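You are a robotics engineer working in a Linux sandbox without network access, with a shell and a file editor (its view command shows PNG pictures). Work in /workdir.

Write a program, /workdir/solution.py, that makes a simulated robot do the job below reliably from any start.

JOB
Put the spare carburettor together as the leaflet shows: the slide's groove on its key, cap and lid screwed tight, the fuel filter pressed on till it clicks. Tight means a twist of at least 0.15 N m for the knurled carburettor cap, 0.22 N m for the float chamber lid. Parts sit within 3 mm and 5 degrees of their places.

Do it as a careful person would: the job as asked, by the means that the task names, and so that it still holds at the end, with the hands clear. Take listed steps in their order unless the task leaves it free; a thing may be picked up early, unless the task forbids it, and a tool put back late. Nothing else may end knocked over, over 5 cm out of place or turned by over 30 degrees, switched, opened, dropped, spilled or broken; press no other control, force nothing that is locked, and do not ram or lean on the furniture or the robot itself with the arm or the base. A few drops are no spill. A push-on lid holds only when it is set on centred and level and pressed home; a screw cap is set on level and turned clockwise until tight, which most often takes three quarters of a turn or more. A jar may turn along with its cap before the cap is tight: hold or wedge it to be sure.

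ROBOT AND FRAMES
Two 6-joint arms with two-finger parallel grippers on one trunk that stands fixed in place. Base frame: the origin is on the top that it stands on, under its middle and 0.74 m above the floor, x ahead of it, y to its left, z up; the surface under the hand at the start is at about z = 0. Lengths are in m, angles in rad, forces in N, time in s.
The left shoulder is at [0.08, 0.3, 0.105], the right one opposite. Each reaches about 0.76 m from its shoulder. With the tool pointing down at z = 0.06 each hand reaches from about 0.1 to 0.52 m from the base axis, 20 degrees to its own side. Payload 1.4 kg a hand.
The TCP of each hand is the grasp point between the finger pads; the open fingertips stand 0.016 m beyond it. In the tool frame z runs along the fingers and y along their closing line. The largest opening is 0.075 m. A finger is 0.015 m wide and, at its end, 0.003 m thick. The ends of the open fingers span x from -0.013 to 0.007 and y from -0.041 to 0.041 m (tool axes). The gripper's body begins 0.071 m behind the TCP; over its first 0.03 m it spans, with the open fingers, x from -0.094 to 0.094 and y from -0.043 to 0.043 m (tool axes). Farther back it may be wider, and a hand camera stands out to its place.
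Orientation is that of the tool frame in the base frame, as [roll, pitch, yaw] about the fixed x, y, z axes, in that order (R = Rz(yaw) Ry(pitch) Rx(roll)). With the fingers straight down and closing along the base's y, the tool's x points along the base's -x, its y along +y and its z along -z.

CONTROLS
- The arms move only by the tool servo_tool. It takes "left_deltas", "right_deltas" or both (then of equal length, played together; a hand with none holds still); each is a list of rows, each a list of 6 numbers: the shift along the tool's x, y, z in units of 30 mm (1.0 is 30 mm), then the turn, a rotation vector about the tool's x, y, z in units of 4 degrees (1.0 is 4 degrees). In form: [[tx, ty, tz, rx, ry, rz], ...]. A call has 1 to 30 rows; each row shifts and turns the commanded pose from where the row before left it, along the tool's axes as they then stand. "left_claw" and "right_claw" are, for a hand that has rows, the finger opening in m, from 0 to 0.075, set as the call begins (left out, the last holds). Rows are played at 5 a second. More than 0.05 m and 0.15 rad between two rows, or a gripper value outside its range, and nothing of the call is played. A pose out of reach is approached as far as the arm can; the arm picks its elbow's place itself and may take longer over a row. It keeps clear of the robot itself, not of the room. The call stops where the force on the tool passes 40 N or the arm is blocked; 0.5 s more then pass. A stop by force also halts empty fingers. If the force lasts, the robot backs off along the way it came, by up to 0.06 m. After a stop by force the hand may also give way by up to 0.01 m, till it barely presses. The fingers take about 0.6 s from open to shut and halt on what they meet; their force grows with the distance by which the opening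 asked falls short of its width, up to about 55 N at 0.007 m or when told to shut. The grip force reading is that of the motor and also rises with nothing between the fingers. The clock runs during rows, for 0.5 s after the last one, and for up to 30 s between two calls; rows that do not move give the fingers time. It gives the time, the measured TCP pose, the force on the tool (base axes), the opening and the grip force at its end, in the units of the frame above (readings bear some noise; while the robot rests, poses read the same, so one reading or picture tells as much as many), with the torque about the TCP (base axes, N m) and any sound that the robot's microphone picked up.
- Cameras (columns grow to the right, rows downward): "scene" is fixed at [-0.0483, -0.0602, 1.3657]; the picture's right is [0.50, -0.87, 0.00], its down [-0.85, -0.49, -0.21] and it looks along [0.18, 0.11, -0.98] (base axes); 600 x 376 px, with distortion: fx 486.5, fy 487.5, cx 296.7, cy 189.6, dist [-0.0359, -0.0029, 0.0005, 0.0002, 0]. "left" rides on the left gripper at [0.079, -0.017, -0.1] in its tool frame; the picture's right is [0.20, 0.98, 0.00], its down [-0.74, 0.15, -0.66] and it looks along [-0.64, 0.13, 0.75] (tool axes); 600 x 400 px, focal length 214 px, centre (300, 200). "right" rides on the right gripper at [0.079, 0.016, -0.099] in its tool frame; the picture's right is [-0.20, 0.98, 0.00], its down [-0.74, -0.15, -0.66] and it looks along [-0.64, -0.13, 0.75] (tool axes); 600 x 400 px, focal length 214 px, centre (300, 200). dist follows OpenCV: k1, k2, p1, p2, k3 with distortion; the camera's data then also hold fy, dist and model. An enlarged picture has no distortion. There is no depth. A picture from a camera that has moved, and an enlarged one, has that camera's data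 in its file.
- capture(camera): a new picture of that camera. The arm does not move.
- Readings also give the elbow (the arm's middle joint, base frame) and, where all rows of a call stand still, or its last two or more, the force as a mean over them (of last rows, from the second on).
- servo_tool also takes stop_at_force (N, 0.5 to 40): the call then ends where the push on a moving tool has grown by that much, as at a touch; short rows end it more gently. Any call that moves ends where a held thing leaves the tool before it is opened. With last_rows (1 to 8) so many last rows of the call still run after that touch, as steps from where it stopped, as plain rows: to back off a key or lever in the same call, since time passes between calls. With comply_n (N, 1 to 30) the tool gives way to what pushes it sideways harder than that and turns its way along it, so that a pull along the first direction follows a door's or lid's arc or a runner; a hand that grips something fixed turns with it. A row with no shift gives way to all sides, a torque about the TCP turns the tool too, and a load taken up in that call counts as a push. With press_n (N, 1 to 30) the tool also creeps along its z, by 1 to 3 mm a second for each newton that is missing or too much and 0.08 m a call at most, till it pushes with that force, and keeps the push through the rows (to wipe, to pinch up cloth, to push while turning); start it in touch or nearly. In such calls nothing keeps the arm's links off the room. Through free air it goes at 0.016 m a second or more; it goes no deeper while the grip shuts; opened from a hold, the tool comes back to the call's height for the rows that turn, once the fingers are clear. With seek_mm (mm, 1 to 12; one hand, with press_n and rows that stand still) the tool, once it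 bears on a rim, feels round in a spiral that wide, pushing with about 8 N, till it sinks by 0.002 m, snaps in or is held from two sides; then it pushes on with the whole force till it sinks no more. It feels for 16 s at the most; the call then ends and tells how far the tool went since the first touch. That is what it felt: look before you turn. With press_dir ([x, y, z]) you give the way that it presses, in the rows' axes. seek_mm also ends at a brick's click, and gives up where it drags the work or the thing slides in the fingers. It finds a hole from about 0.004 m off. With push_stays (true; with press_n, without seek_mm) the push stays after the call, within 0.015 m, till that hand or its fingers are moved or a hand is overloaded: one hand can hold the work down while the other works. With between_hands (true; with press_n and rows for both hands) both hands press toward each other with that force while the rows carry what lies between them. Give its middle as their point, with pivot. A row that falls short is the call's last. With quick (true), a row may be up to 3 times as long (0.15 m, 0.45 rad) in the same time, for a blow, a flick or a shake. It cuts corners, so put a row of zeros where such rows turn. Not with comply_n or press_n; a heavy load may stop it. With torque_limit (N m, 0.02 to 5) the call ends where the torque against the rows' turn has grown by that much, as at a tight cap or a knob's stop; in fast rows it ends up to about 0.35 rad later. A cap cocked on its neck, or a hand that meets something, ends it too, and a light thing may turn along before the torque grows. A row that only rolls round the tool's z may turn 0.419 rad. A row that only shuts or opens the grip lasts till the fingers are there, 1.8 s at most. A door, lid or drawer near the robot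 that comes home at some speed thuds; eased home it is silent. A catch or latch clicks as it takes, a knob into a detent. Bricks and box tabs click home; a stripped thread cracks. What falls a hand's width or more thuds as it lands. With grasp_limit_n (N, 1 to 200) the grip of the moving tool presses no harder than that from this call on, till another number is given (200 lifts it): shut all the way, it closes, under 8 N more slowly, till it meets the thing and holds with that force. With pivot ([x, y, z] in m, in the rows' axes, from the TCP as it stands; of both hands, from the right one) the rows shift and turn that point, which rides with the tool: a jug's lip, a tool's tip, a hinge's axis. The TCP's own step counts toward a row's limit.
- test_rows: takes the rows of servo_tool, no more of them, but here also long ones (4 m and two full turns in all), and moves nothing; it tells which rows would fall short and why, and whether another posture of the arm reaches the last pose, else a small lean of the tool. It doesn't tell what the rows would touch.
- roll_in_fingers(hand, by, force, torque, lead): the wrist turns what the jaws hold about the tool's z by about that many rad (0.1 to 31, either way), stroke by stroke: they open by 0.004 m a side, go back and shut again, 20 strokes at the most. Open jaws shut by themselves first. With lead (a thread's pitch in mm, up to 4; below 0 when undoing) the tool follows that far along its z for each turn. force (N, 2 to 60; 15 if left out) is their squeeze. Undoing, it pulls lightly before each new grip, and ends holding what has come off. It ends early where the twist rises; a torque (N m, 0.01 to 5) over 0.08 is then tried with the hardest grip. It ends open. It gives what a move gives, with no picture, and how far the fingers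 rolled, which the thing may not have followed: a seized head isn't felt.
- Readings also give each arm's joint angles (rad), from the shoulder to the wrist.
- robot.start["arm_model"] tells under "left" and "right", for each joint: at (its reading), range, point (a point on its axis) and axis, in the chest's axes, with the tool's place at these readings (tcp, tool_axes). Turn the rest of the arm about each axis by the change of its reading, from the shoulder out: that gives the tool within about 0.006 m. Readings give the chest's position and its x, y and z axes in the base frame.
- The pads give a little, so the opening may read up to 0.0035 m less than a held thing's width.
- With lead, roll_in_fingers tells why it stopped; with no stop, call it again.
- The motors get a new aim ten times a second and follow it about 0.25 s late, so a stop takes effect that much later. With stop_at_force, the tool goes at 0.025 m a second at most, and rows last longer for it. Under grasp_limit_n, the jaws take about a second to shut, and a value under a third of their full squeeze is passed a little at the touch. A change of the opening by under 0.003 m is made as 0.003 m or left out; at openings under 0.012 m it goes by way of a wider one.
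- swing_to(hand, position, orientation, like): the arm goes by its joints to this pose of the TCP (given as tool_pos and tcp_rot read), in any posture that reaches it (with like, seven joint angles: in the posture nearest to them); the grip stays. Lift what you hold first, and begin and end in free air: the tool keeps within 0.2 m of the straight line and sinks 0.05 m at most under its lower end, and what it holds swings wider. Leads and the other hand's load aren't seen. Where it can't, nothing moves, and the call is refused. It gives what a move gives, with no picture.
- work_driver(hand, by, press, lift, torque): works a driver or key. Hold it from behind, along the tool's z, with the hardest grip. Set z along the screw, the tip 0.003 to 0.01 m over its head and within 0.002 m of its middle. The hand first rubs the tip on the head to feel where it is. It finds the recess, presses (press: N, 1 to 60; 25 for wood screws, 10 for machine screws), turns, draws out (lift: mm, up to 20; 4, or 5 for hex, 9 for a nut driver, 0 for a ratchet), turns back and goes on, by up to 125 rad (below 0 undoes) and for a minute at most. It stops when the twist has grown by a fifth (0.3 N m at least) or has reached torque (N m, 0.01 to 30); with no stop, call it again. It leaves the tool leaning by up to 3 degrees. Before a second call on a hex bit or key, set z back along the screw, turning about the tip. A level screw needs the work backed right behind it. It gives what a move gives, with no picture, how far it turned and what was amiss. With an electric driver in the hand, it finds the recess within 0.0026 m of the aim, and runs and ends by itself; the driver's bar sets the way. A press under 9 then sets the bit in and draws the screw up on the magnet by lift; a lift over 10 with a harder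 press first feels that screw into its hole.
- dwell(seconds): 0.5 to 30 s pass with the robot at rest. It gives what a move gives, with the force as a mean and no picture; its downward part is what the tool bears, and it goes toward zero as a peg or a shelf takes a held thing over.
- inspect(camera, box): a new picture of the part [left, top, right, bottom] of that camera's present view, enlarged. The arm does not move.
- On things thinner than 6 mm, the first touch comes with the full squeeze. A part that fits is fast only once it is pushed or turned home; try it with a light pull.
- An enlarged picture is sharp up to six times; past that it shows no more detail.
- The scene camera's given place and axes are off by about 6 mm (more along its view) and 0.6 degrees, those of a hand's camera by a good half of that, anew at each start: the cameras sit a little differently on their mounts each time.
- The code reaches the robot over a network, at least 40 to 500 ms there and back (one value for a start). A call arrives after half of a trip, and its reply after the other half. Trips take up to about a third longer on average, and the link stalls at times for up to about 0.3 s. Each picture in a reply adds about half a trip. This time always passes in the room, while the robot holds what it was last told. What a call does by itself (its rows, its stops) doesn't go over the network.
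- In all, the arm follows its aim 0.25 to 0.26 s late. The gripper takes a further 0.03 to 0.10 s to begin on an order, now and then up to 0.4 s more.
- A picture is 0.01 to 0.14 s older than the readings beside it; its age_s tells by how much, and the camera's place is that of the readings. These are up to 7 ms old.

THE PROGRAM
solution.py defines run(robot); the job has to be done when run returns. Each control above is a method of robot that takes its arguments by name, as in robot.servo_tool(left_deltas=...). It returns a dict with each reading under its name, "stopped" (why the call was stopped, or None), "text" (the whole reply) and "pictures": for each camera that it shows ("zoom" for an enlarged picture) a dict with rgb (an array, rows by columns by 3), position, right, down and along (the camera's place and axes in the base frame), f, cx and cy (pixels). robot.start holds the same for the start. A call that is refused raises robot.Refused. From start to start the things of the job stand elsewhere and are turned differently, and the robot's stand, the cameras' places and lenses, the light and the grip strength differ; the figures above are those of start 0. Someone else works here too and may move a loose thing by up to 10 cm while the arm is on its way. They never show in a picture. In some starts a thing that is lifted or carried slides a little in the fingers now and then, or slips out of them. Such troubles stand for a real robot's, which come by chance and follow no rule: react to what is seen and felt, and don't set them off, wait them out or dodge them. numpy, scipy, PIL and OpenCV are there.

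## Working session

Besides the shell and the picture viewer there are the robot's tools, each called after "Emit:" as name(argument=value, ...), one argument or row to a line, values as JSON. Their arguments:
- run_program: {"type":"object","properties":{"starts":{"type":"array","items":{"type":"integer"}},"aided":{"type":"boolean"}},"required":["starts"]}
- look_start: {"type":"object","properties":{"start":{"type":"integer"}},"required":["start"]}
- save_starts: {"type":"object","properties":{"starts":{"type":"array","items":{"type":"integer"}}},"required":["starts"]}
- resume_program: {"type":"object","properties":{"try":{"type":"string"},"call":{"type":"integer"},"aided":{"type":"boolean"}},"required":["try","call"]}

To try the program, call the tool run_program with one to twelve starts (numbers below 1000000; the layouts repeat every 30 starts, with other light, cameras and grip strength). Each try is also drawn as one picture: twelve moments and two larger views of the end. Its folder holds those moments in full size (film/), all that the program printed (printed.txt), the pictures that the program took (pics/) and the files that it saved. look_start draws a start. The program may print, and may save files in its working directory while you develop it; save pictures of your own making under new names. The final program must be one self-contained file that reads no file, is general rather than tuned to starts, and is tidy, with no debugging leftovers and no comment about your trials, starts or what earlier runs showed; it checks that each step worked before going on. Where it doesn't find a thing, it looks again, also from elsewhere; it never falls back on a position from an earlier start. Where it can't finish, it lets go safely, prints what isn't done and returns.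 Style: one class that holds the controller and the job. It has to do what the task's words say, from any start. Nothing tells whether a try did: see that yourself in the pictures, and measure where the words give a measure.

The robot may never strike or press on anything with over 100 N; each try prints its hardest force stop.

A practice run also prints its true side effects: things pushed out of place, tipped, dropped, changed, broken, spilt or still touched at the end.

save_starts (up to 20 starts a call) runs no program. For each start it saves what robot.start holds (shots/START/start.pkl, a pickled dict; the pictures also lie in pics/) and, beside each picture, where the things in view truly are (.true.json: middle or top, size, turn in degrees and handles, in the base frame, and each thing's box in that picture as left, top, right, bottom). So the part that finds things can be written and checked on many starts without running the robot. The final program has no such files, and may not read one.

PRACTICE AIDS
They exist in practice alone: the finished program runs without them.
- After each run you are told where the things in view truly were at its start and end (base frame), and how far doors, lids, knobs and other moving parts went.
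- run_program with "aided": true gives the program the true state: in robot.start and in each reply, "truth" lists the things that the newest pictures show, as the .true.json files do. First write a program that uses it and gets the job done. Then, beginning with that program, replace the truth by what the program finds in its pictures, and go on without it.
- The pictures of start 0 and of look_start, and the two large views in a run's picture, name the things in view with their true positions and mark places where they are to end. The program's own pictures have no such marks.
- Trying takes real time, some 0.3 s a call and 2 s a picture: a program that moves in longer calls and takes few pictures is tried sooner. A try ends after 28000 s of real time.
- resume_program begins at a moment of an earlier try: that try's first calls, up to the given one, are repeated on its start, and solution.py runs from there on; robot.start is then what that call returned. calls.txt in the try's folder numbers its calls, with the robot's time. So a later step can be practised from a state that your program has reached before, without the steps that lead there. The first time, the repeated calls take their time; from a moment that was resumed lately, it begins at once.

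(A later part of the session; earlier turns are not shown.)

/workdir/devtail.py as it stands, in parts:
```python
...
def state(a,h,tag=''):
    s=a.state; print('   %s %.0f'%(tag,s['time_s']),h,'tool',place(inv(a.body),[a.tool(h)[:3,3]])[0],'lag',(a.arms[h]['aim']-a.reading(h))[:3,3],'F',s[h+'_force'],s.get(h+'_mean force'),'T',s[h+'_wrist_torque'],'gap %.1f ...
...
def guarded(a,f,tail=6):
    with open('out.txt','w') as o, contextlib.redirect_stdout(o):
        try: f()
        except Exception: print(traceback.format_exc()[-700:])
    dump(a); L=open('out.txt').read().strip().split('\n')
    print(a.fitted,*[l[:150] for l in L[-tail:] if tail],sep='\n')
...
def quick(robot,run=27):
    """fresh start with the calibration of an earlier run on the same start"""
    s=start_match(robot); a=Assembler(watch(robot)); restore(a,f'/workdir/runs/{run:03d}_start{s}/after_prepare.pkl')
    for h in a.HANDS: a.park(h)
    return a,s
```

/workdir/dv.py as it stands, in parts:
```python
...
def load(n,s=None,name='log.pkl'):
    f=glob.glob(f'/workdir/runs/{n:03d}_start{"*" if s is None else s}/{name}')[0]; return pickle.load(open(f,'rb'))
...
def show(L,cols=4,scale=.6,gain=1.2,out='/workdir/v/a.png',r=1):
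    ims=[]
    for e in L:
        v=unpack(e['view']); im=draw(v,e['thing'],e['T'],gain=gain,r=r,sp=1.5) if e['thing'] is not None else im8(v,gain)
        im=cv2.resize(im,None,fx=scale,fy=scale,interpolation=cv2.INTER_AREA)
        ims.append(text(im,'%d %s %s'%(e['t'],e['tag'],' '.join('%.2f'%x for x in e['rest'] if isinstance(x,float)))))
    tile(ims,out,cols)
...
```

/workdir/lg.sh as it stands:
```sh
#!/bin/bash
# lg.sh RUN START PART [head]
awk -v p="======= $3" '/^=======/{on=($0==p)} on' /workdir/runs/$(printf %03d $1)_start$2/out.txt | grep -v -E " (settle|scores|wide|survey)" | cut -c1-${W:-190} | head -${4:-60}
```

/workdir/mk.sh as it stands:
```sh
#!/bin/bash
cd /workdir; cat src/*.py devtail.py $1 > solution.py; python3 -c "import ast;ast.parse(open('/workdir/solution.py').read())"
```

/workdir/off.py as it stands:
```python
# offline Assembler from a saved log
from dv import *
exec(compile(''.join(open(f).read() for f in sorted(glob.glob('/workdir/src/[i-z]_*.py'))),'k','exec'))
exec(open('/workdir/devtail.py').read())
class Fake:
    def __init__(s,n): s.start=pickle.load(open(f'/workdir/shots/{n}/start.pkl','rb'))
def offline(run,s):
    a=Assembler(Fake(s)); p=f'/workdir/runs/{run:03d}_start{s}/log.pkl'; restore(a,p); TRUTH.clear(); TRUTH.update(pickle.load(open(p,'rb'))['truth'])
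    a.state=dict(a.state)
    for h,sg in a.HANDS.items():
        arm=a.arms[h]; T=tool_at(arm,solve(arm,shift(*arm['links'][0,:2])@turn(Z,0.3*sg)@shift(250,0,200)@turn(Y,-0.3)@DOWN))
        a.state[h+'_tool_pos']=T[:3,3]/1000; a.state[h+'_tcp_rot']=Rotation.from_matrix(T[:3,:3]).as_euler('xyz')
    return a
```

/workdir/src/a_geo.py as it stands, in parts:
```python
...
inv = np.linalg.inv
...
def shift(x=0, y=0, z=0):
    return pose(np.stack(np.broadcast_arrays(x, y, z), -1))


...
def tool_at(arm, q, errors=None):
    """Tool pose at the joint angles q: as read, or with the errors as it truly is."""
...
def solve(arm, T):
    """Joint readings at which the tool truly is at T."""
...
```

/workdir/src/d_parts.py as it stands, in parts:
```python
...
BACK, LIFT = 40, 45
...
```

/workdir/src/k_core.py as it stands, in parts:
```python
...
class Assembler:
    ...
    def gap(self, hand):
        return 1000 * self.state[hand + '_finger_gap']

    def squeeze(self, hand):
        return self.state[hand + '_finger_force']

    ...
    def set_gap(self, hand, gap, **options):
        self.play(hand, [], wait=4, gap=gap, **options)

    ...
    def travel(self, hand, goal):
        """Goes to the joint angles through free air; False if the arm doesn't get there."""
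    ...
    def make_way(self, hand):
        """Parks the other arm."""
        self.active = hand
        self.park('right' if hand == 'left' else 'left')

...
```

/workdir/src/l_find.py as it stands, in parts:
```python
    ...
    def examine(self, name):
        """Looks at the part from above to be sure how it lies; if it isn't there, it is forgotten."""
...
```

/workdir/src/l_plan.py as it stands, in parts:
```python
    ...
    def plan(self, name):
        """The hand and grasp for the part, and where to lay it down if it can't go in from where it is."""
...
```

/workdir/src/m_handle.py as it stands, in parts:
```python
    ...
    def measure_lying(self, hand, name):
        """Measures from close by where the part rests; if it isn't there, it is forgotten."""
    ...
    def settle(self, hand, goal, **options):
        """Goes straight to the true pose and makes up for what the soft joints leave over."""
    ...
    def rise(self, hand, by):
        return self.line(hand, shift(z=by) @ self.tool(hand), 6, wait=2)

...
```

```bash
cd /workdir && python3 - <<'EOF'
from dv import *
L=[e for e in load(29,16)['log'] if e['tag']=='spot' and e['rest'][1]=='cap']
L0=[e for e in load(29,0)['log'] if e['tag']=='spot' and e['rest'][1]=='spring']
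print(len(L)); show(L[:3]+L[-2:]+L0[-1:],cols=3,scale=.8,r=.7,gain=1.5)
for s in (0,1,2,4,6,9,11,12,13,15,19):
    print(s,[(e['rest'][1],round(e['rest'][0],2)) for e in load(29,s)['log'] if e['tag']=='spot'])
EOF
```

```text
11
0 [('slide', np.float64(0.91)), ('spring', np.float64(0.52))]
1 [('slide', np.float64(0.7)), ('slide', np.float64(0.45)), ('slide', np.float64(0.79)), ('slide', np.float64(0.69)), ('spring', np.float64(0.76)), ('cap', np.float64(0.56)), (None, 0.0), ('float', np.float64(0.81)), ('float', np.float64(0.77)), ('washer', np.float64(0.76)), ('lid', np.float64(0.67)), ('lid', np.float64(0.68)), ('lid', np.float64(0.64)), ('lid', np.float64(0.68)), ('lid', np.float64(0.68)), ('lid', np.float64(0.65)), ('filter', np.float64(0.77))]
2 [('slide', np.float64(0.57)), ('spring', np.float64(0.8)), ('cap', np.float64(0.6)), ('float', np.float64(0.8)), ('washer', np.float64(0.76)), ('lid', np.float64(0.65)), ('filter', np.float64(0.78)), ('filter', np.float64(0.76)), ('filter', np.float64(0.77)), ('filter', np.float64(0.79)), ('filter', np.float64(0.77)), ('filter', np.float64(0.77)), ('filter', np.float64(0.77)), ('filter', np.float64(0.78)), ('filter', np.float64(0.77)), ('filter', np.float64(0.77)), ('filter', np.float64(0.78)), ('filter', np.float64(0.76)), ('filter', np.float64(0.78)), ('filter', np.float64(0.77))]
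4 [('slide', np.float64(0.7)), ('spring', np.float64(0.82)), ('spring', np.float64(0.83)), ('cap', np.float64(0.55)), ('float', np.float64(0.77)), ('washer', np.float64(0.76)), ('lid', np.float64(0.63)), ('filter', np.float64(0.74))]
6 [('slide', np.float64(0.58)), ('spring', np.float64(0.84)), ('spring', np.float64(0.54)), ('cap', np.float64(0.56)), ('float', np.float64(0.72)), ('washer', np.float64(0.78)), ('lid', np.float64(0.59)), ('filter', np.float64(0.69))]
9 [('slide', np.float64(0.57)), (None, 0.0), ('spring', np.float64(0.74)), ('spring', np.float64(0.65)), ('cap', np.float64(0.66)), ('float', np.float64(0.74)), ('float', np.float64(0.68)), ('float', np.float64(0.78)), ('washer', np.float64(0.8)), ('lid', np.float64(0.62)), ('lid', np.float64(0.54)), ('lid', np.float64(0.59)), ('filter', np.float64(0.69))]
11 [('slide', np.float64(0.66)), ('slide', np.float64(0.66)), ('slide', np.float64(0.76)), ('spring', np.float64(0.72)), ('cap', np.float64(0.65)), (None, 0.0), ('float', np.float64(0.81)), ('float', np.float64(0.79)), ('washer', np.float64(0.76)), ('lid', np.float64(0.62)), ('filter', np.float64(0.69))]
12 [('slide', np.float64(0.61)), ('spring', np.float64(0.83)), ('cap', np.float64(0.6)), ('cap', np.float64(0.6)), ('cap', np.float64(0.62)), ('float', np.float64(0.69)), ('washer', np.float64(0.76)), ('washer', np.float64(0.77)), ('lid', np.float64(0.62)), ('filter', np.float64(0.69)), ('filter', np.float64(0.73))]
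13 [('slide', np.float64(0.65)), ('spring', np.float64(0.82)), ('cap', np.float64(0.57)), ('float', np.float64(0.8)), ('washer', np.float64(0.75)), ('lid', np.float64(0.64)), ('filter', np.float64(0.53))]
15 [('slide', np.float64(0.77)), ('spring', np.float64(0.84)), ('spring', np.float64(0.84)), ('cap', np.float64(0.57)), ('float', np.float64(0.63)), ('washer', np.float64(0.67)), ('lid', np.float64(0.59)), ('filter', np.float64(0.73))]
19 [('slide', np.float64(0.75)), ('slide', np.float64(0.82)), ('slide', np.float64(0.84)), ('spring', np.float64(0.84)), ('cap', np.float64(0.65)), (None, 0.0), ('float', np.float64(0.84)), ('float', np.float64(0.81)), ('washer', np.float64(0.77)), ('lid', np.float64(0.63)), ('filter', np.float64(0.67))]
```

View /workdir/v/a.png

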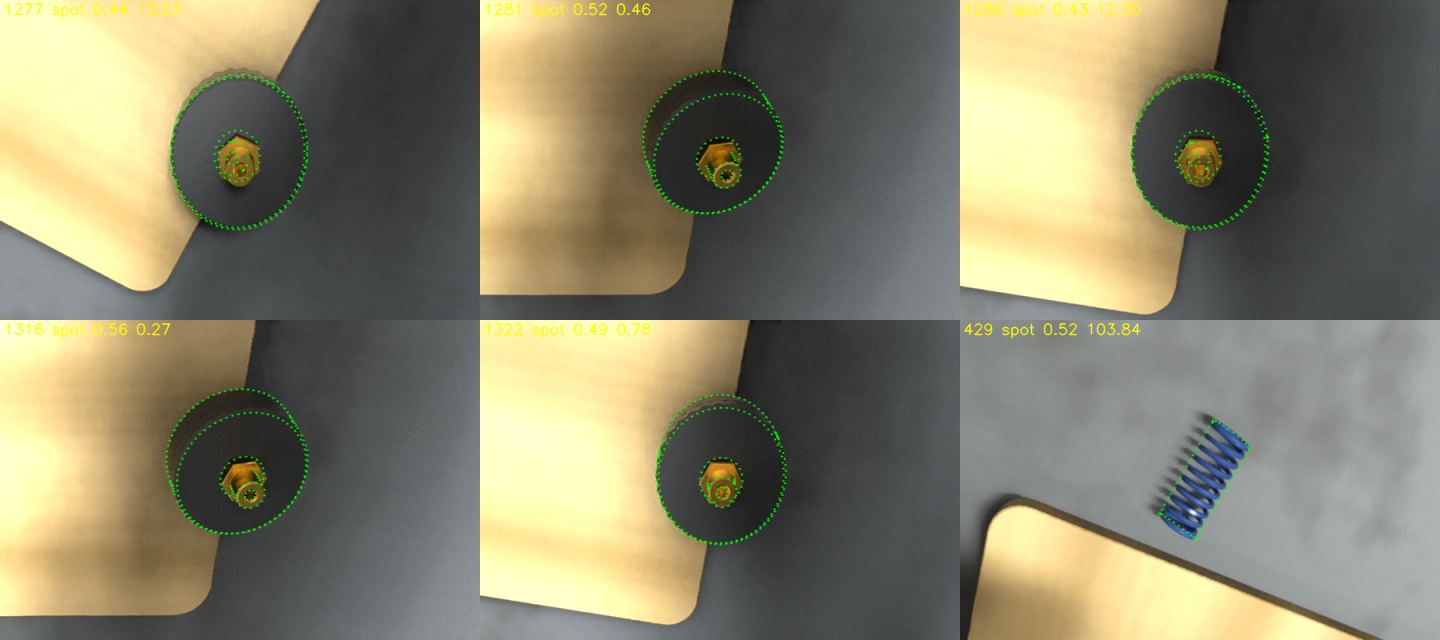

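```bash
cd /workdir && f(){ W=165 ./lg.sh 29 $1 $2 400 | grep -v -E " (body|held|turned|strokes|seat ease)|stroke|tighten|press|CHECK|TRUE" | head -$3; }; f 1 lid 22; f 9 lid 12; f 12 cap 14; f 11 slide 18; f 19 slide 18; f 12 filter 14; for s in 6 11 15; do f $s lid 30 | grep -E "sunk|block|inser"; done
```

```text
======= lid
  857 #464 spot 0.67 lid [ 175.29 -256.34   15.85] 12.04
  857 #464 plan lid right [300. -10.] 1 -0.08 -0.13 None
  878 #470 spot 0.68 lid [ 175.14 -256.61   18.31] 11.95
  878 #470 plan lid right [110.  10.] 1 -0.02 0.07 None
  900 #476 spot 0.64 lid [ 174.45 -257.     18.85] 11.58
  900 #476 plan lid right [260. -10.] 2 -0.22 -0.21 None
  920 #482 spot 0.68 lid [ 174.34 -255.88   18.22] 11.80
  920 #482 plan lid right [140.   5.] 2 -0.21 0.00 None
  940 #488 spot 0.68 lid [ 174.45 -256.26   18.25] 11.85
  940 #488 plan lid right [140.   0.] 1 -0.31 -0.12 None
  954 #493 spot 0.65 lid [ 175.31 -255.96   18.26] 11.91
  954 #493 plan lid right [230.   5.] 2 -0.36 -0.14 None
  969 #497 lying lid 0.57 [-0.03 -0.76  0.84  0.24  0.74  0.13]
  974 #501 lying lid 0.64 [ 0.46  0.27  0.78 -0.41 -0.59  0.25]
  980 #505 grip 49.60 54.00
 1006 #522 sunk [-0.03 -0.26  0.11  0.6   0.09  1.25]
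 1006 #523 inserted 1.13 66 False False
 1029 #531 lying lid 0.65 [-0.04  0.91  2.05  0.03 -0.44 -0.02]
 1047 #538 lying lid 0.61 [ 0.42  0.13  2.29 -0.04 -0.62 -0.01]
 1066 #546 lying lid 0.62 [ 0.09 -0.09  2.27 -0.1  -0.68 -0.02]
 1085 #554 lying lid 0.63 [-0.1   0.23  2.33  0.   -0.65  0.  ]
======= lid
 1034 #513 spot 0.62 lid [ 328.99 -214.69   22.75] 0.48
 1034 #513 plan lid right [110.   0.] 2 -0.32 0.19 None
 1046 #517 lying lid 0.55 [ 0.06  1.62  0.73  0.61 -0.38  1.27]
 1051 #521 lying lid 0.59 [ 0.51 -1.5   0.47 -0.27  0.37 -0.29]
 1059 #525 grip 49.90 52.80
 1061 #526 LOST lid 0.00 40.70
 1065 #529 spot 0.54 lid [ 337.56 -211.86   15.  ] 0.28
 1072 #532 spot 0.59 lid [ 330.58 -214.5    22.97] 0.54
 1072 #532 plan lid right [260.   5.] 2 -0.27 0.11 None
 1082 #535 lying lid 0.56 [ 0.03 -0.8   0.63  0.32 -0.15  0.24]
 1088 #539 lying lid 0.58 [ 0.42  0.17  0.25 -0.25 -0.19  0.08]
======= cap
  461 #238 spot 0.60 cap [287.31 230.1   20.82] 0.34
  461 #238 plan cap left [290.   0.] 2 -0.06 0.16 None
  471 #241 lying cap 0.08 [ 5.09  6.02 -0.24  0.44 -0.12  0.07]
  483 #248 spot 0.60 cap [209.13 242.38  15.  ] 0.18
  489 #251 spot 0.62 cap [205.47 241.94  19.8 ] 1.20
  489 #251 plan cap left [270.  -5.] 2 0.03 0.10 None
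  497 #254 lying cap 0.61 [ 0.6  -2.99 -1.11 -0.83  0.15  0.57]
  502 #258 lying cap 0.62 [ 0.14 -0.46  0.34  0.   -0.12 -0.17]
  508 #262 grip 33.80 52.30
  535 #279 blocked 0.00 [0.13 0.55 0.47 0.49 1.69 2.72 4.04]
  535 #280 inserted 3.96 86 False False
  553 #297 sunk [0.74 0.76 0.87 0.58 0.99 0.7  0.61]
  553 #298 inserted 0.70 86 False False
======= slide
  259 #94 spot 0.66 slide [276.87 282.03  26.71] 3.05
  259 #94 plan slide left [60.  5.] 0 0.06 0.37 None
  270 #97 lying slide 0.79 [ 1.16 -0.95 -1.18 -3.17 -0.93  1.69]
  275 #101 lying slide 0.75 [ 1.   -0.72 -0.59 -0.43  0.06 -0.57]
  280 #103 grip 18.90 56.30
  283 #105 NO WAY
  298 #114 lying slide 0.76 [-0.31  0.49 -1.15 -0.35  0.15  0.28]
  303 #117 spot 0.66 slide [274.5  279.89  27.1 ] 0.53
  303 #117 plan slide left [60.  0.] 0 0.00 0.44 None
  312 #120 lying slide 0.77 [-1.08 -0.21  0.36  0.15 -0.12 -1.13]
  318 #124 lying slide 0.77 [ 0.37 -0.13 -0.69 -0.47  0.18 -0.76]
  326 #128 grip 18.90 56.10
  329 #130 NO WAY
  344 #139 lying slide 0.78 [ 0.36  0.55 -0.74 -0.66  0.17 -0.53]
  348 #142 spot 0.76 slide [276.02 279.72  26.04] 0.50
  348 #142 plan slide left [60.  0.] 0 0.00 0.44 None
  358 #145 lying slide 0.77 [-1.11  0.2  -0.34 -0.06 -0.14 -0.92]
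======= slide
  288 #112 spot 0.75 slide [194.97 415.17  10.29] 89.22
  288 #112 plan slide left [180.  90.] 3 -3.16 0.29 (array([151.5 , 125.28,  10.  ]), array([0.5 , 0.87, 0.  ]))
  322 #115 lying slide 0.76 [-0.46  0.3   0.42 -0.01 -1.09  0.  ]
  327 #119 lying slide 0.72 [-0.29  0.5   0.37  0.08  0.04 -0.  ]
  334 #123 grip 18.90 51.20
  360 #135 lying slide 0.57 [ 2.24 -0.02 -1.4   0.05  2.8   0.  ]
  364 #138 spot 0.82 slide [159.75 137.76   7.34] 89.70
  364 #138 plan slide left [  0. -50.] 0 -0.85 -0.66 (array([160.,  40.,   0.]), array([0., 0., 1.]))
  407 #142 lying slide 0.74 [-1.04  1.78 -1.87  0.28  0.24  0.  ]
  412 #146 lying slide 0.73 [-0.41 -0.02  0.42  0.05  0.33  0.  ]
  419 #150 grip 18.70 51.20
  443 #162 lying slide 0.73 [   1.03    0.65   -0.11    1.16   -0.29 -148.61]
  462 #168 spot 0.84 slide [161.14  38.39  17.54] 0.09
  462 #168 plan slide left [240.   0.] 0 0.23 0.45 None
  486 #174 lying slide 0.69 [-1.02  1.47  1.48  0.18 -0.43  2.69]
  492 #178 lying slide 0.69 [ 0.69  0.3  -0.06  0.03  0.05 -1.72]
  499 #182 grip 18.70 51.00
======= filter
 1096 #566 spot 0.69 filter [ 215.81 -178.15   19.13] 90.08
 1096 #566 plan filter right [180.  90.] 0 0.01 0.44 (array([ 343.02, -448.38,   10.77]), array([-0.94,  0.34,  0.  ]))
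 1111 #569 lying filter 0.71 [ 0.74  0.54 -2.04 -0.01  0.05 -0.  ]
 1116 #573 lying filter 0.70 [-0.02  0.79  0.2   0.34 -0.13  0.  ]
 1123 #577 grip 18.50 52.40
 1144 #588 lying filter 0.72 [-1.04 -0.03 -0.02 -0.06  0.49 -0.  ]
 1149 #591 spot 0.73 filter [ 320.64 -440.35   12.83] 90.43
 1149 #591 plan filter right [180.  65.] 0 -0.74 -0.06 None
 1159 #594 lying filter 0.67 [-0.25  1.21 -0.64  0.03  0.01  0.  ]
 1164 #598 lying filter 0.64 [-0.07 -0.47 -0.03 -0.05  0.04 -0.  ]
 1168 #600 grip 18.50 51.50
 1194 #617 sunk [-0.07  0.03  0.63  1.43  2.63]
   HEARD #626 ['heard: snap']
 1450 #794 sunk [-0.17  0.49  0.84  0.7   0.96  1.23]
 1450 #795 inserted 1.14 66 False False
 1131 #578 sunk [0.51 0.58 1.04 0.74 0.21 1.27]
 1131 #579 inserted 1.18 66 False False
 1111 #566 sunk [0.72 0.56 0.56 1.07 0.7  1.86]
 1111 #567 inserted 2.00 66 False False
```

```bash
cd /workdir && grep -H -E "^   !|NO ROUTE" runs/029_start*/out.txt runs/027_start*/out.txt | sed -e 's/runs\///; s/out.txt:   ! servo_tool//; s/out of reach, approached as far as the arm can: row [0-9]* //' | cut -c1-170 | awk '!(/029_start2/ && c++>1)'; python3 - <<'EOF'
import sys; sys.argv=['x']
from off import *
a=offline(29,1)
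D=pickle.load(open('runs/029_start1/after_washer.pkl','rb')); a.things=D['things']; a.arms['right']['snags']=[]
for run,s in ((29,1),(29,11),(29,2),(29,15),(29,6)):
    D=load(run,s)
    for h,arm in D['arms'].items():
        for q in arm['snags']:
            T=tool_at(arm,q); W=T@inv(arm['tip']); print(s,h,'q',q,'tool',T[:3,3].round(),'z',T[:3,2],'x',T[:3,0],'wrist',W[:3,3].round())
print(a.arms['right']['limits'].T, a.arms['right']['links'])
EOF
```

```text
029_start1/ stopped in row 30 (left hand): the torque grew by the amount asked; the commanded pose is now the measured one []
029_start1/ stopped in row 3 (left hand): the torque grew by the amount asked; the commanded pose is now the measured one []
029_start1/ None ["right hand (row 19: the arm would meet the robot's body; short by 0.012 m and 0.0 rad)"]
029_start1/ None ["right hand (row 22: the arm would meet the robot's body; short by 0.013 m and 0.0 rad)"]
029_start1/ None ["right hand (row 16: the arm would meet the robot's body; short by 0.012 m and 0.0 rad)"]
029_start1/ None ["right hand (row 17: the arm would meet the robot's body; short by 0.008 m and 0.0 rad)"]
029_start1/ None ["right hand (row 17: the arm would meet the robot's body; short by 0.008 m and 0.052 rad)"]
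029_start1/ stopped in row 22 (left hand): the torque grew by the amount asked; the commanded pose is now the measured one []
029_start11/out.txt:   74 #26 NO ROUTE
029_start11/ stopped in row 4 (right hand): the torque grew by the amount asked; the commanded pose is now the measured one []
029_start11/ stopped in row 2 (right hand): the held thing left the tool; the commanded pose is now the measured one []
029_start11/ stopped in row 10 (right hand): the torque grew by the amount asked; the commanded pose is now the measured one []
029_start12/ stopped in row 30 (left hand): the torque grew by the amount asked; the commanded pose is now the measured one []
029_start12/ stopped in row 3 (left hand): the torque grew by the amount asked; the commanded pose is now the measured one []
029_start12/ stopped in row 19 (left hand): the torque grew by the amount asked; the commanded pose is now the measured one []
029_start13/ stopped in row 30 (left hand): the torque grew by the amount asked; the commanded pose is now the measured one []
029_start13/ stopped in row 3 (left hand): the torque grew by the amount asked; the commanded pose is now the measured one []
029_start13/ stopped in row 4 (right hand): the held thing left the tool; the commanded pose is now the measured one []
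029_start13/ stopped in row 21 (left hand): the torque grew by the amount asked; the commanded pose is now the measured one []
029_start15/out.txt:   70 #25 NO ROUTE
029_start15/ stopped in row 7 (right hand): the torque grew by the amount asked; the commanded pose is now the measured one []
029_start15/ stopped in row 1 (right hand): the held thing left the tool; the commanded pose is now the measured one []
029_start15/ stopped in row 4 (right hand): the torque grew by the amount asked; the commanded pose is now the measured one []
029_start19/ stopped in row 3 (left hand): the torque grew by the amount asked; the commanded pose is now the measured one []
029_start19/ stopped in row 10 (left hand): the torque grew by the amount asked; the commanded pose is now the measured one []
029_start2/ stopped in row 30 (left hand): the torque grew by the amount asked; the commanded pose is now the measured one []
029_start2/ stopped in row 3 (left hand): the torque grew by the amount asked; the commanded pose is now the measured one []
029_start4/ stopped in row 4 (left hand): the torque grew by the amount asked; the commanded pose is now the measured one []
029_start4/ stopped in row 4 (left hand): the torque grew by the amount asked; the commanded pose is now the measured one []
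029_start6/ stopped in row 7 (left hand): the torque grew by the amount asked; the commanded pose is now the measured one []
029_start6/ stopped in row 6 (right hand): the torque grew by the amount asked; the commanded pose is now the measured one []
029_start9/out.txt:  151 #60 NO ROUTE
029_start9/ stopped in row 30 (left hand): the torque grew by the amount asked; the commanded pose is now the measured one []
029_start9/ stopped in row 3 (left hand): the torque grew by the amount asked; the commanded pose is now the measured one []
029_start9/ stopped in row 8 (right hand): the held thing left the tool; the commanded pose is now the measured one []
029_start9/ stopped in row 25 (left hand): the torque grew by the amount asked; the commanded pose is now the measured one []
029_start9/ stopped in row 3 (left hand): the torque grew by the amount asked; the commanded pose is now the measured one []
027_start0/ stopped in row 4 (left hand): the torque grew by the amount asked; the commanded pose is now the measured one []
027_start10/out.txt:  168 #61 NO ROUTE
027_start10/ stopped in row 3 (left hand): the torque grew by the amount asked; the commanded pose is now the measured one []
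027_start10/ stopped in row 13 (left hand): the torque grew by the amount asked; the commanded pose is now the measured one []
027_start14/ stopped in row 4 (left hand): the torque grew by the amount asked; the commanded pose is now the measured one []
027_start14/ stopped in row 3 (left hand): the torque grew by the amount asked; the commanded pose is now the measured one []
027_start19/ None ["left hand (row 12: the arm would meet the robot's body; short by 0.012 m and 0.035 rad)"]
027_start3/ stopped in row 30 (left hand): the torque grew by the amount asked; the commanded pose is now the measured one []
027_start3/ stopped in row 3 (left hand): the torque grew by the amount asked; the commanded pose is now the measured one []
027_start3/ stopped in row 19 (left hand): the torque grew by the amount asked; the commanded pose is now the measured one []
027_start5/ stopped in row 4 (right hand): the torque grew by the amount asked; the commanded pose is now the measured one []
027_start5/ stopped in row 6 (right hand): the torque grew by the amount asked; the commanded pose is now the measured one []
027_start7/ stopped in row 4 (right hand): the torque grew by the amount asked; the commanded pose is now the measured one []
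027_start7/ stopped in row 3 (right hand): the torque grew by the amount asked; the commanded pose is now the measured one []
027_start8/out.txt:  143 #56 NO ROUTE
027_start8/ stopped in row 3 (left hand): the torque grew by the amount asked; the commanded pose is now the measured one []
027_start8/ stopped in row 6 (left hand): the torque grew by the amount asked; the commanded pose is now the measured one []
1 right q [ 0.41 -2.36  2.32  1.51  0.1  -1.7 ] tool [ 176. -278.   59.] z [ 0.05  0.13 -0.99] x [ 0.52 -0.85 -0.09] wrist [ 145. -263.  228.]
1 right q [-0.16 -2.07  2.22  1.43  0.15  0.66] tool [ 173. -267.   65.] z [ 0.02  0.15 -0.99] x [-0.69  0.72  0.1 ] wrist [ 201. -323.  225.]
1 right q [ 0.41 -2.37  2.31  1.48  0.11 -1.39] tool [ 172. -279.   60.] z [ 0.09  0.16 -0.98] x [ 0.24 -0.96 -0.13] wrist [ 146. -263.  229.]
1 right q [-0.16 -2.22  2.28  1.44  0.11  0.92] tool [ 170. -263.   64.] z [ 0.09  0.1  -0.99] x [-0.49  0.87  0.04] wrist [ 176. -318.  227.]
1 right q [ 0.08 -2.23  2.27  1.4  -0.01  0.77] tool [ 167. -262.   61.] z [ 0.13 -0.   -0.99] x [-0.76  0.64 -0.1 ] wrist [ 179. -290.  231.]
11 left q [-1.32 -1.44  1.22  1.45  0.37 -1.71] tool [177. -70. 191.] z [ 0.43 -0.2  -0.88] x [-0.83 -0.48 -0.29] wrist [142. -15. 350.]
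11 right q [ 1.   -1.56  1.74  1.45 -0.12 -0.73] tool [ 224. -139.   90.] z [ 0.07 -0.12 -0.99] x [ 0.16 -0.98  0.13] wrist [205. -76. 249.]
15 left q [-1.14 -1.49  1.27  1.43  0.11  1.8 ] tool [273. -19. 205.] z [ 0.24 -0.27 -0.93] x [0.95 0.24 0.17] wrist [191.  15. 353.]
15 right q [ 0.42 -1.02  1.07  1.65 -0.08 -1.  ] tool [ 406. -200.   83.] z [-0.09 -0.13 -0.99] x [-0.13 -0.98  0.14] wrist [ 426. -135.  241.]
[[-2.58 -3.11 -0.21 -1.3  -1.54 -2.06]
 [ 3.02  0.49  2.81  1.78  1.54  2.06]] [[  60.1  -299.9   104.9 ]
 [  20.      0.      0.  ]
 [ 264.06    0.      0.  ]
 [ 252.18    0.      0.  ]
 [  73.99    0.      0.  ]
 [   0.      0.      0.  ]]
```

```bash
cd /workdir && cat > x10.py <<'EOF'
def run(robot):
    a,s=quick(robot,29)
    def f():
        a.examine('washer'); hand,grasp,rest=a.plan('washer'); arm=a.arms[hand]
        a.make_way(hand); a.set_gap(hand,66,grasp_limit_n=200)
        a.travel(hand,solve(arm,a.things['washer'][0]@grasp@shift(z=-BACK)))
        for back in (14,0):
            a.measure_lying(hand,'washer'); a.settle(hand,a.things['washer'][0]@grasp@shift(z=-back),step=8)
        for rep in range(6):
            r=[]
            for g in 52-0.1*rep+np.arange(0,-4.2,-0.6):
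                a.set_gap(hand,g+4); w=(a.gap(hand),a.squeeze(hand)); a.set_gap(hand,g)
                r.append('%.1f:%.1f/%.1f>%.1f/%.1f%s'%(g,*w,a.gap(hand),a.squeeze(hand),'!' if a.state['stopped'] else ''))
                if a.squeeze(hand)>3: break
            print('R',*r[-3:])
            if a.squeeze(hand)>20: print('R',a.state['text'].replace('\n',' ')[:200])
        a.set_gap(hand,66); a.rise(hand,40)
    guarded(a,f,0)
EOF
./mk.sh x10.py
```

```text
(no output)
```

Emit:
run_program(
  starts=[13,9,11,19,1],
  aided=true,
)

```text
start 13: the program ran to its end; ended at 138 s after 85 calls; force stops 0; side effects: cb gasket broken; picture: runs/030_start13/film.png
truly, at the start (base frame, m): spare carburettor middle [0.285, 0.027, 0.046], turned -90.0 degrees; throttle slide middle [0.195, 0.408, 0.017], turned 23.0 degrees; jet needle middle [0.385, 0.247, 0.033], turned -90.0 degrees; slide spring middle [0.199, 0.264, 0.013], turned 8.0 degrees; brass float middle [0.229, -0.137, 0.023], turned 49.0 degrees; red fibre washer middle [0.265, -0.29, 0.018], turned -76.0 degrees; knurled carburettor cap middle [0.485, 0.302, 0.013], turned 16.0 degrees; float chamber lid middle [0.305, -0.124, 0.02], turned -65.0 degrees; fuel filter middle [0.202, -0.229, 0.019], turned 12.0 degrees; slide parts board middle [0.345, 0.292, 0.023], turned -90.0 degrees; float parts board middle [0.298, -0.236, 0.01], turned -76.0 degrees; carburettor leaflet middle [0.588, 0.028, 0.133], turned -91.0 degrees
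truly, at the end (base frame, m): spare carburettor middle [0.285, 0.027, 0.046], turned -90.0 degrees; jet needle middle [0.385, 0.247, 0.033], turned -90.0 degrees; slide spring middle [0.199, 0.264, 0.013], turned 8.0 degrees; brass float middle [0.229, -0.136, 0.023], turned 49.0 degrees; red fibre washer middle [0.266, -0.29, 0.018], turned -76.0 degrees; knurled carburettor cap middle [0.485, 0.302, 0.013], turned 16.0 degrees; float chamber lid middle [0.305, -0.124, 0.02], turned -65.0 degrees; fuel filter middle [0.202, -0.229, 0.019], turned 12.0 degrees; float parts board middle [0.298, -0.236, 0.01], turned -76.0 degrees; slide parts board middle [0.345, 0.292, 0.023], turned -90.0 degrees; carburettor leaflet middle [0.588, 0.028, 0.133], turned -91.0 degrees
[]

start 9: the program ran to its end; ended at 162 s after 95 calls; force stops 0; side effects: cb gasket broken; picture: runs/030_start9/film.png
truly, at the start (base frame, m): spare carburettor middle [0.235, 0.077, 0.046], turned -90.0 degrees; throttle slide middle [0.334, 0.323, 0.026], turned -25.0 degrees; slide spring middle [0.305, 0.405, 0.022], turned 28.0 degrees; brass float middle [0.286, -0.071, 0.018], turned 58.0 degrees; red fibre washer middle [0.254, -0.266, 0.018], turned -83.0 degrees; knurled carburettor cap middle [0.306, 0.506, 0.019], turned -28.0 degrees; float chamber lid middle [0.343, -0.227, 0.022], turned 48.0 degrees; fuel filter middle [0.248, -0.342, 0.011], turned -90.0 degrees; float parts board middle [0.293, -0.216, 0.01], turned -83.0 degrees; slide parts board middle [0.273, 0.398, 0.023], turned -122.0 degrees; carburettor leaflet middle [0.535, 0.018, 0.133], turned -94.0 degrees
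truly, at the end (base frame, m): spare carburettor middle [0.235, 0.077, 0.046], turned -90.0 degrees; throttle slide middle [0.334, 0.323, 0.026], turned -25.0 degrees; slide spring middle [0.305, 0.405, 0.022], turned 28.0 degrees; brass float middle [0.286, -0.071, 0.018], turned 58.0 degrees; red fibre washer middle [0.254, -0.267, 0.018], turned -84.0 degrees; knurled carburettor cap middle [0.306, 0.506, 0.019], turned -28.0 degrees; float chamber lid middle [0.343, -0.227, 0.022], turned 48.0 degrees; fuel filter middle [0.248, -0.342, 0.011], turned -95.0 degrees; float parts board middle [0.293, -0.216, 0.01], turned -83.0 degrees; slide parts board middle [0.273, 0.398, 0.023], turned -122.0 degrees; carburettor leaflet middle [0.535, 0.018, 0.133], turned -94.0 degrees
[]

start 11: the program ran to its end; ended at 122 s after 63 calls; force stops 0; side effects: cb gasket broken; picture: runs/030_start11/film.png
truly, at the start (base frame, m): spare carburettor middle [0.285, -0.073, 0.046], turned -90.0 degrees; throttle slide middle [0.283, 0.299, 0.026], turned -175.0 degrees; jet needle middle [0.372, 0.167, 0.033], turned -94.0 degrees; slide spring middle [0.355, 0.204, 0.022], turned 65.0 degrees; brass float middle [0.238, -0.199, 0.018], turned 16.0 degrees; red fibre washer middle [0.3, -0.383, 0.018], turned -90.0 degrees; knurled carburettor cap middle [0.493, 0.259, 0.013], turned -99.0 degrees; float chamber lid middle [0.461, -0.193, 0.013], turned 77.0 degrees; fuel filter middle [0.364, -0.463, 0.01], turned -29.0 degrees; float parts board middle [0.345, -0.338, 0.01], turned -90.0 degrees; slide parts board middle [0.335, 0.215, 0.023], turned -94.0 degrees; carburettor leaflet middle [0.625, -0.079, 0.133], turned -90.0 degrees
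truly, at the end (base frame, m): spare carburettor middle [0.285, -0.073, 0.046], turned -90.0 degrees; throttle slide middle [0.283, 0.299, 0.026], turned -175.0 degrees; jet needle middle [0.372, 0.167, 0.033], turned -94.0 degrees; slide spring middle [0.355, 0.204, 0.022], turned 65.0 degrees; brass float middle [0.238, -0.199, 0.018], turned 16.0 degrees; red fibre washer middle [0.3, -0.383, 0.018], turned -90.0 degrees; knurled carburettor cap middle [0.493, 0.259, 0.013], turned -99.0 degrees; float chamber lid middle [0.461, -0.193, 0.013], turned 77.0 degrees; fuel filter middle [0.364, -0.463, 0.01], turned -29.0 degrees; float parts board middle [0.345, -0.338, 0.01], turned -90.0 degrees; slide parts board middle [0.335, 0.215, 0.023], turned -94.0 degrees; carburettor leaflet middle [0.625, -0.079, 0.133], turned -90.0 degrees
[]

start 19: the program ran to its end; ended at 168 s after 95 calls; force stops 0; side effects: cb gasket broken; picture: runs/030_start19/film.png
truly, at the start (base frame, m): spare carburettor middle [0.285, 0.127, 0.046], turned -90.0 degrees; jet needle middle [0.346, 0.391, 0.033], turned -81.0 degrees; slide spring middle [0.274, 0.378, 0.022], turned 98.0 degrees; brass float middle [0.266, -0.022, 0.018], turned 94.0 degrees; red fibre washer middle [0.298, -0.215, 0.018], turned -91.0 degrees; knurled carburettor cap middle [0.398, 0.491, 0.018], turned -112.0 degrees; float chamber lid middle [0.387, -0.081, 0.022], turned 139.0 degrees; fuel filter middle [0.314, -0.109, 0.019], turned 83.0 degrees; float parts board middle [0.344, -0.17, 0.01], turned -91.0 degrees; slide parts board middle [0.299, 0.428, 0.023], turned -81.0 degrees; carburettor leaflet middle [0.595, 0.21, 0.133], turned -81.0 degrees
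truly, at the end (base frame, m): spare carburettor middle [0.285, 0.127, 0.046], turned -90.0 degrees; throttle slide middle [0.177, 0.409, 0.01], turned -81.0 degrees; jet needle middle [0.346, 0.391, 0.033], turned -81.0 degrees; slide spring middle [0.274, 0.378, 0.022], turned 98.0 degrees; brass float middle [0.266, -0.022, 0.018], turned 94.0 degrees; red fibre washer middle [0.299, -0.214, 0.018], turned -92.0 degrees; knurled carburettor cap middle [0.398, 0.491, 0.018], turned -112.0 degrees; float chamber lid middle [0.387, -0.081, 0.022], turned 139.0 degrees; fuel filter middle [0.315, -0.109, 0.019], turned 24.0 degrees; float parts board middle [0.344, -0.17, 0.01], turned -91.0 degrees; slide parts board middle [0.299, 0.428, 0.023], turned -81.0 degrees; carburettor leaflet middle [0.595, 0.21, 0.133], turned -81.0 degrees
[]

start 1: the program ran to its end; ended at 141 s after 82 calls; force stops 0; side effects: none; picture: runs/030_start1/film.png
truly, at the start (base frame, m): spare carburettor middle [0.235, 0.027, 0.046], turned -90.0 degrees; throttle slide middle [0.242, 0.366, 0.026], turned -124.0 degrees; slide spring middle [0.39, 0.193, 0.013], turned 37.0 degrees; brass float middle [0.14, -0.191, 0.018], turned 129.0 degrees; red fibre washer middle [0.25, -0.283, 0.018], turned -90.0 degrees; knurled carburettor cap middle [0.335, 0.174, 0.013], turned 56.0 degrees; float chamber lid middle [0.178, -0.264, 0.018], turned -86.0 degrees; fuel filter middle [0.285, -0.097, 0.01], turned 102.0 degrees; float parts board middle [0.295, -0.238, 0.01], turned -90.0 degrees; slide parts board middle [0.244, 0.347, 0.023], turned -78.0 degrees; carburettor leaflet middle [0.517, -0.027, 0.133], turned -91.0 degrees
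truly, at the end (base frame, m): spare carburettor middle [0.235, 0.027, 0.046], turned -90.0 degrees; throttle slide middle [0.242, 0.366, 0.026], turned -124.0 degrees; slide spring middle [0.39, 0.193, 0.013], turned 37.0 degrees; brass float middle [0.14, -0.191, 0.018], turned 129.0 degrees; red fibre washer middle [0.25, -0.283, 0.018], turned -90.0 degrees; knurled carburettor cap middle [0.335, 0.174, 0.013], turned 56.0 degrees; float chamber lid middle [0.178, -0.264, 0.018], turned -86.0 degrees; fuel filter middle [0.285, -0.097, 0.01], turned 102.0 degrees; float parts board middle [0.295, -0.238, 0.01], turned -90.0 degrees; slide parts board middle [0.244, 0.347, 0.023], turned -78.0 degrees; carburettor leaflet middle [0.517, -0.027, 0.133], turned -91.0 degrees
[]
```

```bash
cd /workdir && for d in runs/030_*; do echo $d; grep -E "^R|plan|rror" $d/out.txt; done
```

```text
runs/030_start1
   13 #5 plan washer right [10.  0.] 1 0.20 0.31 None
R 50.2:54.1/0.1>50.0/0.0 49.6:54.1/0.0>50.0/0.1 49.0:53.0/0.1>49.6/3.8
R 50.1:53.7/0.1>50.0/1.1 49.5:54.1/0.1>50.0/0.6 48.9:53.0/0.1>49.6/4.1
R 50.0:53.7/0.0>50.0/1.0 49.4:54.1/0.1>50.0/0.4 48.8:53.0/0.1>49.6/4.5
R 50.5:54.7/0.1>50.7/0.1 49.9:53.7/0.1>49.6/0.8 49.3:52.7/0.0>49.6/4.4
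R 50.4:54.7/0.1>50.7/0.1 49.8:53.7/0.1>49.6/0.7 49.2:52.7/0.1>49.6/4.0
R 50.3:54.7/0.1>50.7/0.1 49.7:53.7/0.0>49.6/1.1 49.1:52.7/0.0>49.6/4.4
runs/030_start11
   14 #5 plan washer right [0. 0.] 2 0.37 0.26 None
R 51.4:55.9/0.1>51.1/0.0 50.8:54.8/0.0>51.1/0.0 50.2:54.0/0.0>50.7/3.6
R 51.3:55.5/0.0>51.4/0.1 50.7:54.8/0.1>50.7/1.0 50.1:53.6/0.0>50.7/4.5
R 51.2:55.5/0.1>51.4/0.1 50.6:54.8/0.0>50.7/1.2 50.0:53.6/0.1>50.7/4.2
R 51.1:55.5/0.0>50.7/1.0 50.5:54.8/0.1>51.1/0.5 49.9:54.0/0.1>50.7/4.1
R 51.0:54.8/0.0>50.7/1.0 50.4:54.8/0.1>51.1/0.1 49.8:54.0/0.0>49.6/53.5!
R time_s: 107.6 left_tool_pos: [0.3101, 0.3767, 0.2017] left_tcp_rot: [-3.128, 0.339, -2.841] left_force: [-0.3, -0.1, 0.3] left_mean force: [0.02, 0.07, 0.01] left_wrist_torque: [0.0, -0.01, -0.01] lef
R 51.5:55.9/0.2>51.8/0.0 50.9:54.8/0.0>50.7/0.7 50.3:53.6/0.2>50.0/13.0
runs/030_start13
   13 #5 plan washer right [0. 0.] 1 0.26 0.26 None
R 50.2:54.4/0.1>50.4/0.1 49.6:53.4/0.1>49.6/1.9 49.0:52.8/0.0>49.6/4.2
R 50.1:54.4/0.1>50.4/0.0 49.5:53.6/0.0>49.6/1.0 48.9:52.8/0.0>49.6/4.3
R 50.0:54.4/0.1>50.4/0.0 49.4:53.6/0.0>49.6/1.7 48.8:52.8/0.1>49.6/4.4
R 49.9:53.6/0.1>49.6/1.3 49.3:53.6/0.0>49.8/0.1 48.7:52.8/0.0>48.6/50.9!
R time_s: 105.6 left_tool_pos: [0.3134, 0.3494, 0.201] left_tcp_rot: [-3.072, 0.314, -2.826] left_force: [0.2, 0.2, 0.4] left_mean force: [0.07, -0.08, 0.0] left_wrist_torque: [-0.01, 0.02, -0.02] left_
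R 50.4:54.6/0.2>50.6/0.1 49.8:53.6/0.1>49.6/1.1 49.2:52.8/0.0>49.6/3.4
R 50.3:54.4/0.1>50.4/0.0 49.7:53.6/0.0>49.6/1.3 49.1:52.8/0.0>49.6/4.5
runs/030_start19
   14 #5 plan washer right [340. -15.] 2 -0.33 0.03 None
R 49.6:53.7/0.1>49.7/0.0 49.0:52.8/0.0>49.3/2.4 48.4:52.1/0.1>49.1/4.6
R 49.5:53.0/0.0>49.3/0.3 48.9:53.2/0.1>49.3/0.0 48.3:52.1/0.1>48.2/48.8!
R time_s: 81.3 left_tool_pos: [0.2952, 0.3884, 0.1994] left_tcp_rot: [3.105, 0.29, -2.849] left_force: [-0.3, -0.1, -0.2] left_mean force: [-0.09, -0.05, 0.22] left_wrist_torque: [0.0, -0.02, 0.05] left
R 49.4:53.2/0.0>49.3/0.6 48.8:53.2/0.1>49.3/0.5 48.2:52.4/0.1>48.2/48.5!
R time_s: 107.8 left_tool_pos: [0.2952, 0.3884, 0.1994] left_tcp_rot: [3.105, 0.29, -2.849] left_force: [0.3, -0.2, 1.0] left_mean force: [0.06, -0.32, 0.0] left_wrist_torque: [0.01, 0.01, 0.01] left_fi
R 49.9:54.1/0.0>50.2/0.2 49.3:53.2/0.0>49.3/0.0 48.7:52.1/0.1>49.1/5.0
R 49.8:53.9/0.1>49.9/0.0 49.2:53.0/0.1>49.3/0.6 48.6:52.1/0.1>49.1/4.2
R 49.7:53.9/0.1>49.9/0.0 49.1:53.0/0.0>49.3/0.5 48.5:52.1/0.0>49.1/4.4
runs/030_start9
   14 #5 plan washer right [350.   0.] 1 -0.07 0.27 None
R 49.6:53.9/0.0>49.9/0.0 49.0:53.0/0.1>49.3/2.0 48.4:52.4/0.0>48.4/50.4!
R time_s: 54.7 left_tool_pos: [0.2826, 0.371, 0.1949] left_tcp_rot: [-3.133, 0.211, -2.838] left_force: [-0.2, -0.6, 0.4] left_mean force: [0.2, -0.11, -0.08] left_wrist_torque: [-0.03, 0.02, 0.02] left
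R 49.5:53.3/0.1>49.3/0.7 48.9:53.3/0.1>49.3/0.1 48.3:52.4/0.0>48.0/50.1!
R time_s: 77.1 left_tool_pos: [0.2826, 0.371, 0.195] left_tcp_rot: [-3.133, 0.211, -2.838] left_force: [0.4, 0.1, 0.9] left_mean force: [0.12, -0.05, 0.13] left_wrist_torque: [0.01, 0.01, 0.03] left_fin
R 49.4:53.3/0.1>49.3/0.7 48.8:53.3/0.0>49.3/0.0 48.2:52.4/0.0>48.0/49.9!
R time_s: 99.7 left_tool_pos: [0.2826, 0.371, 0.195] left_tcp_rot: [-3.133, 0.211, -2.838] left_force: [0.1, 0.2, 0.4] left_mean force: [0.1, -0.08, 0.02] left_wrist_torque: [0.0, 0.0, 0.01] left_finger
R 49.9:54.2/0.1>50.2/0.1 49.3:53.3/0.1>49.3/0.9 48.7:52.1/0.1>49.0/3.8
R 49.8:53.9/0.1>49.9/0.1 49.2:53.0/0.0>49.3/0.8 48.6:52.1/0.1>49.0/4.1
R 49.7:53.9/0.0>49.9/0.0 49.1:53.0/0.0>49.3/0.9 48.5:52.1/0.0>49.0/4.2
```

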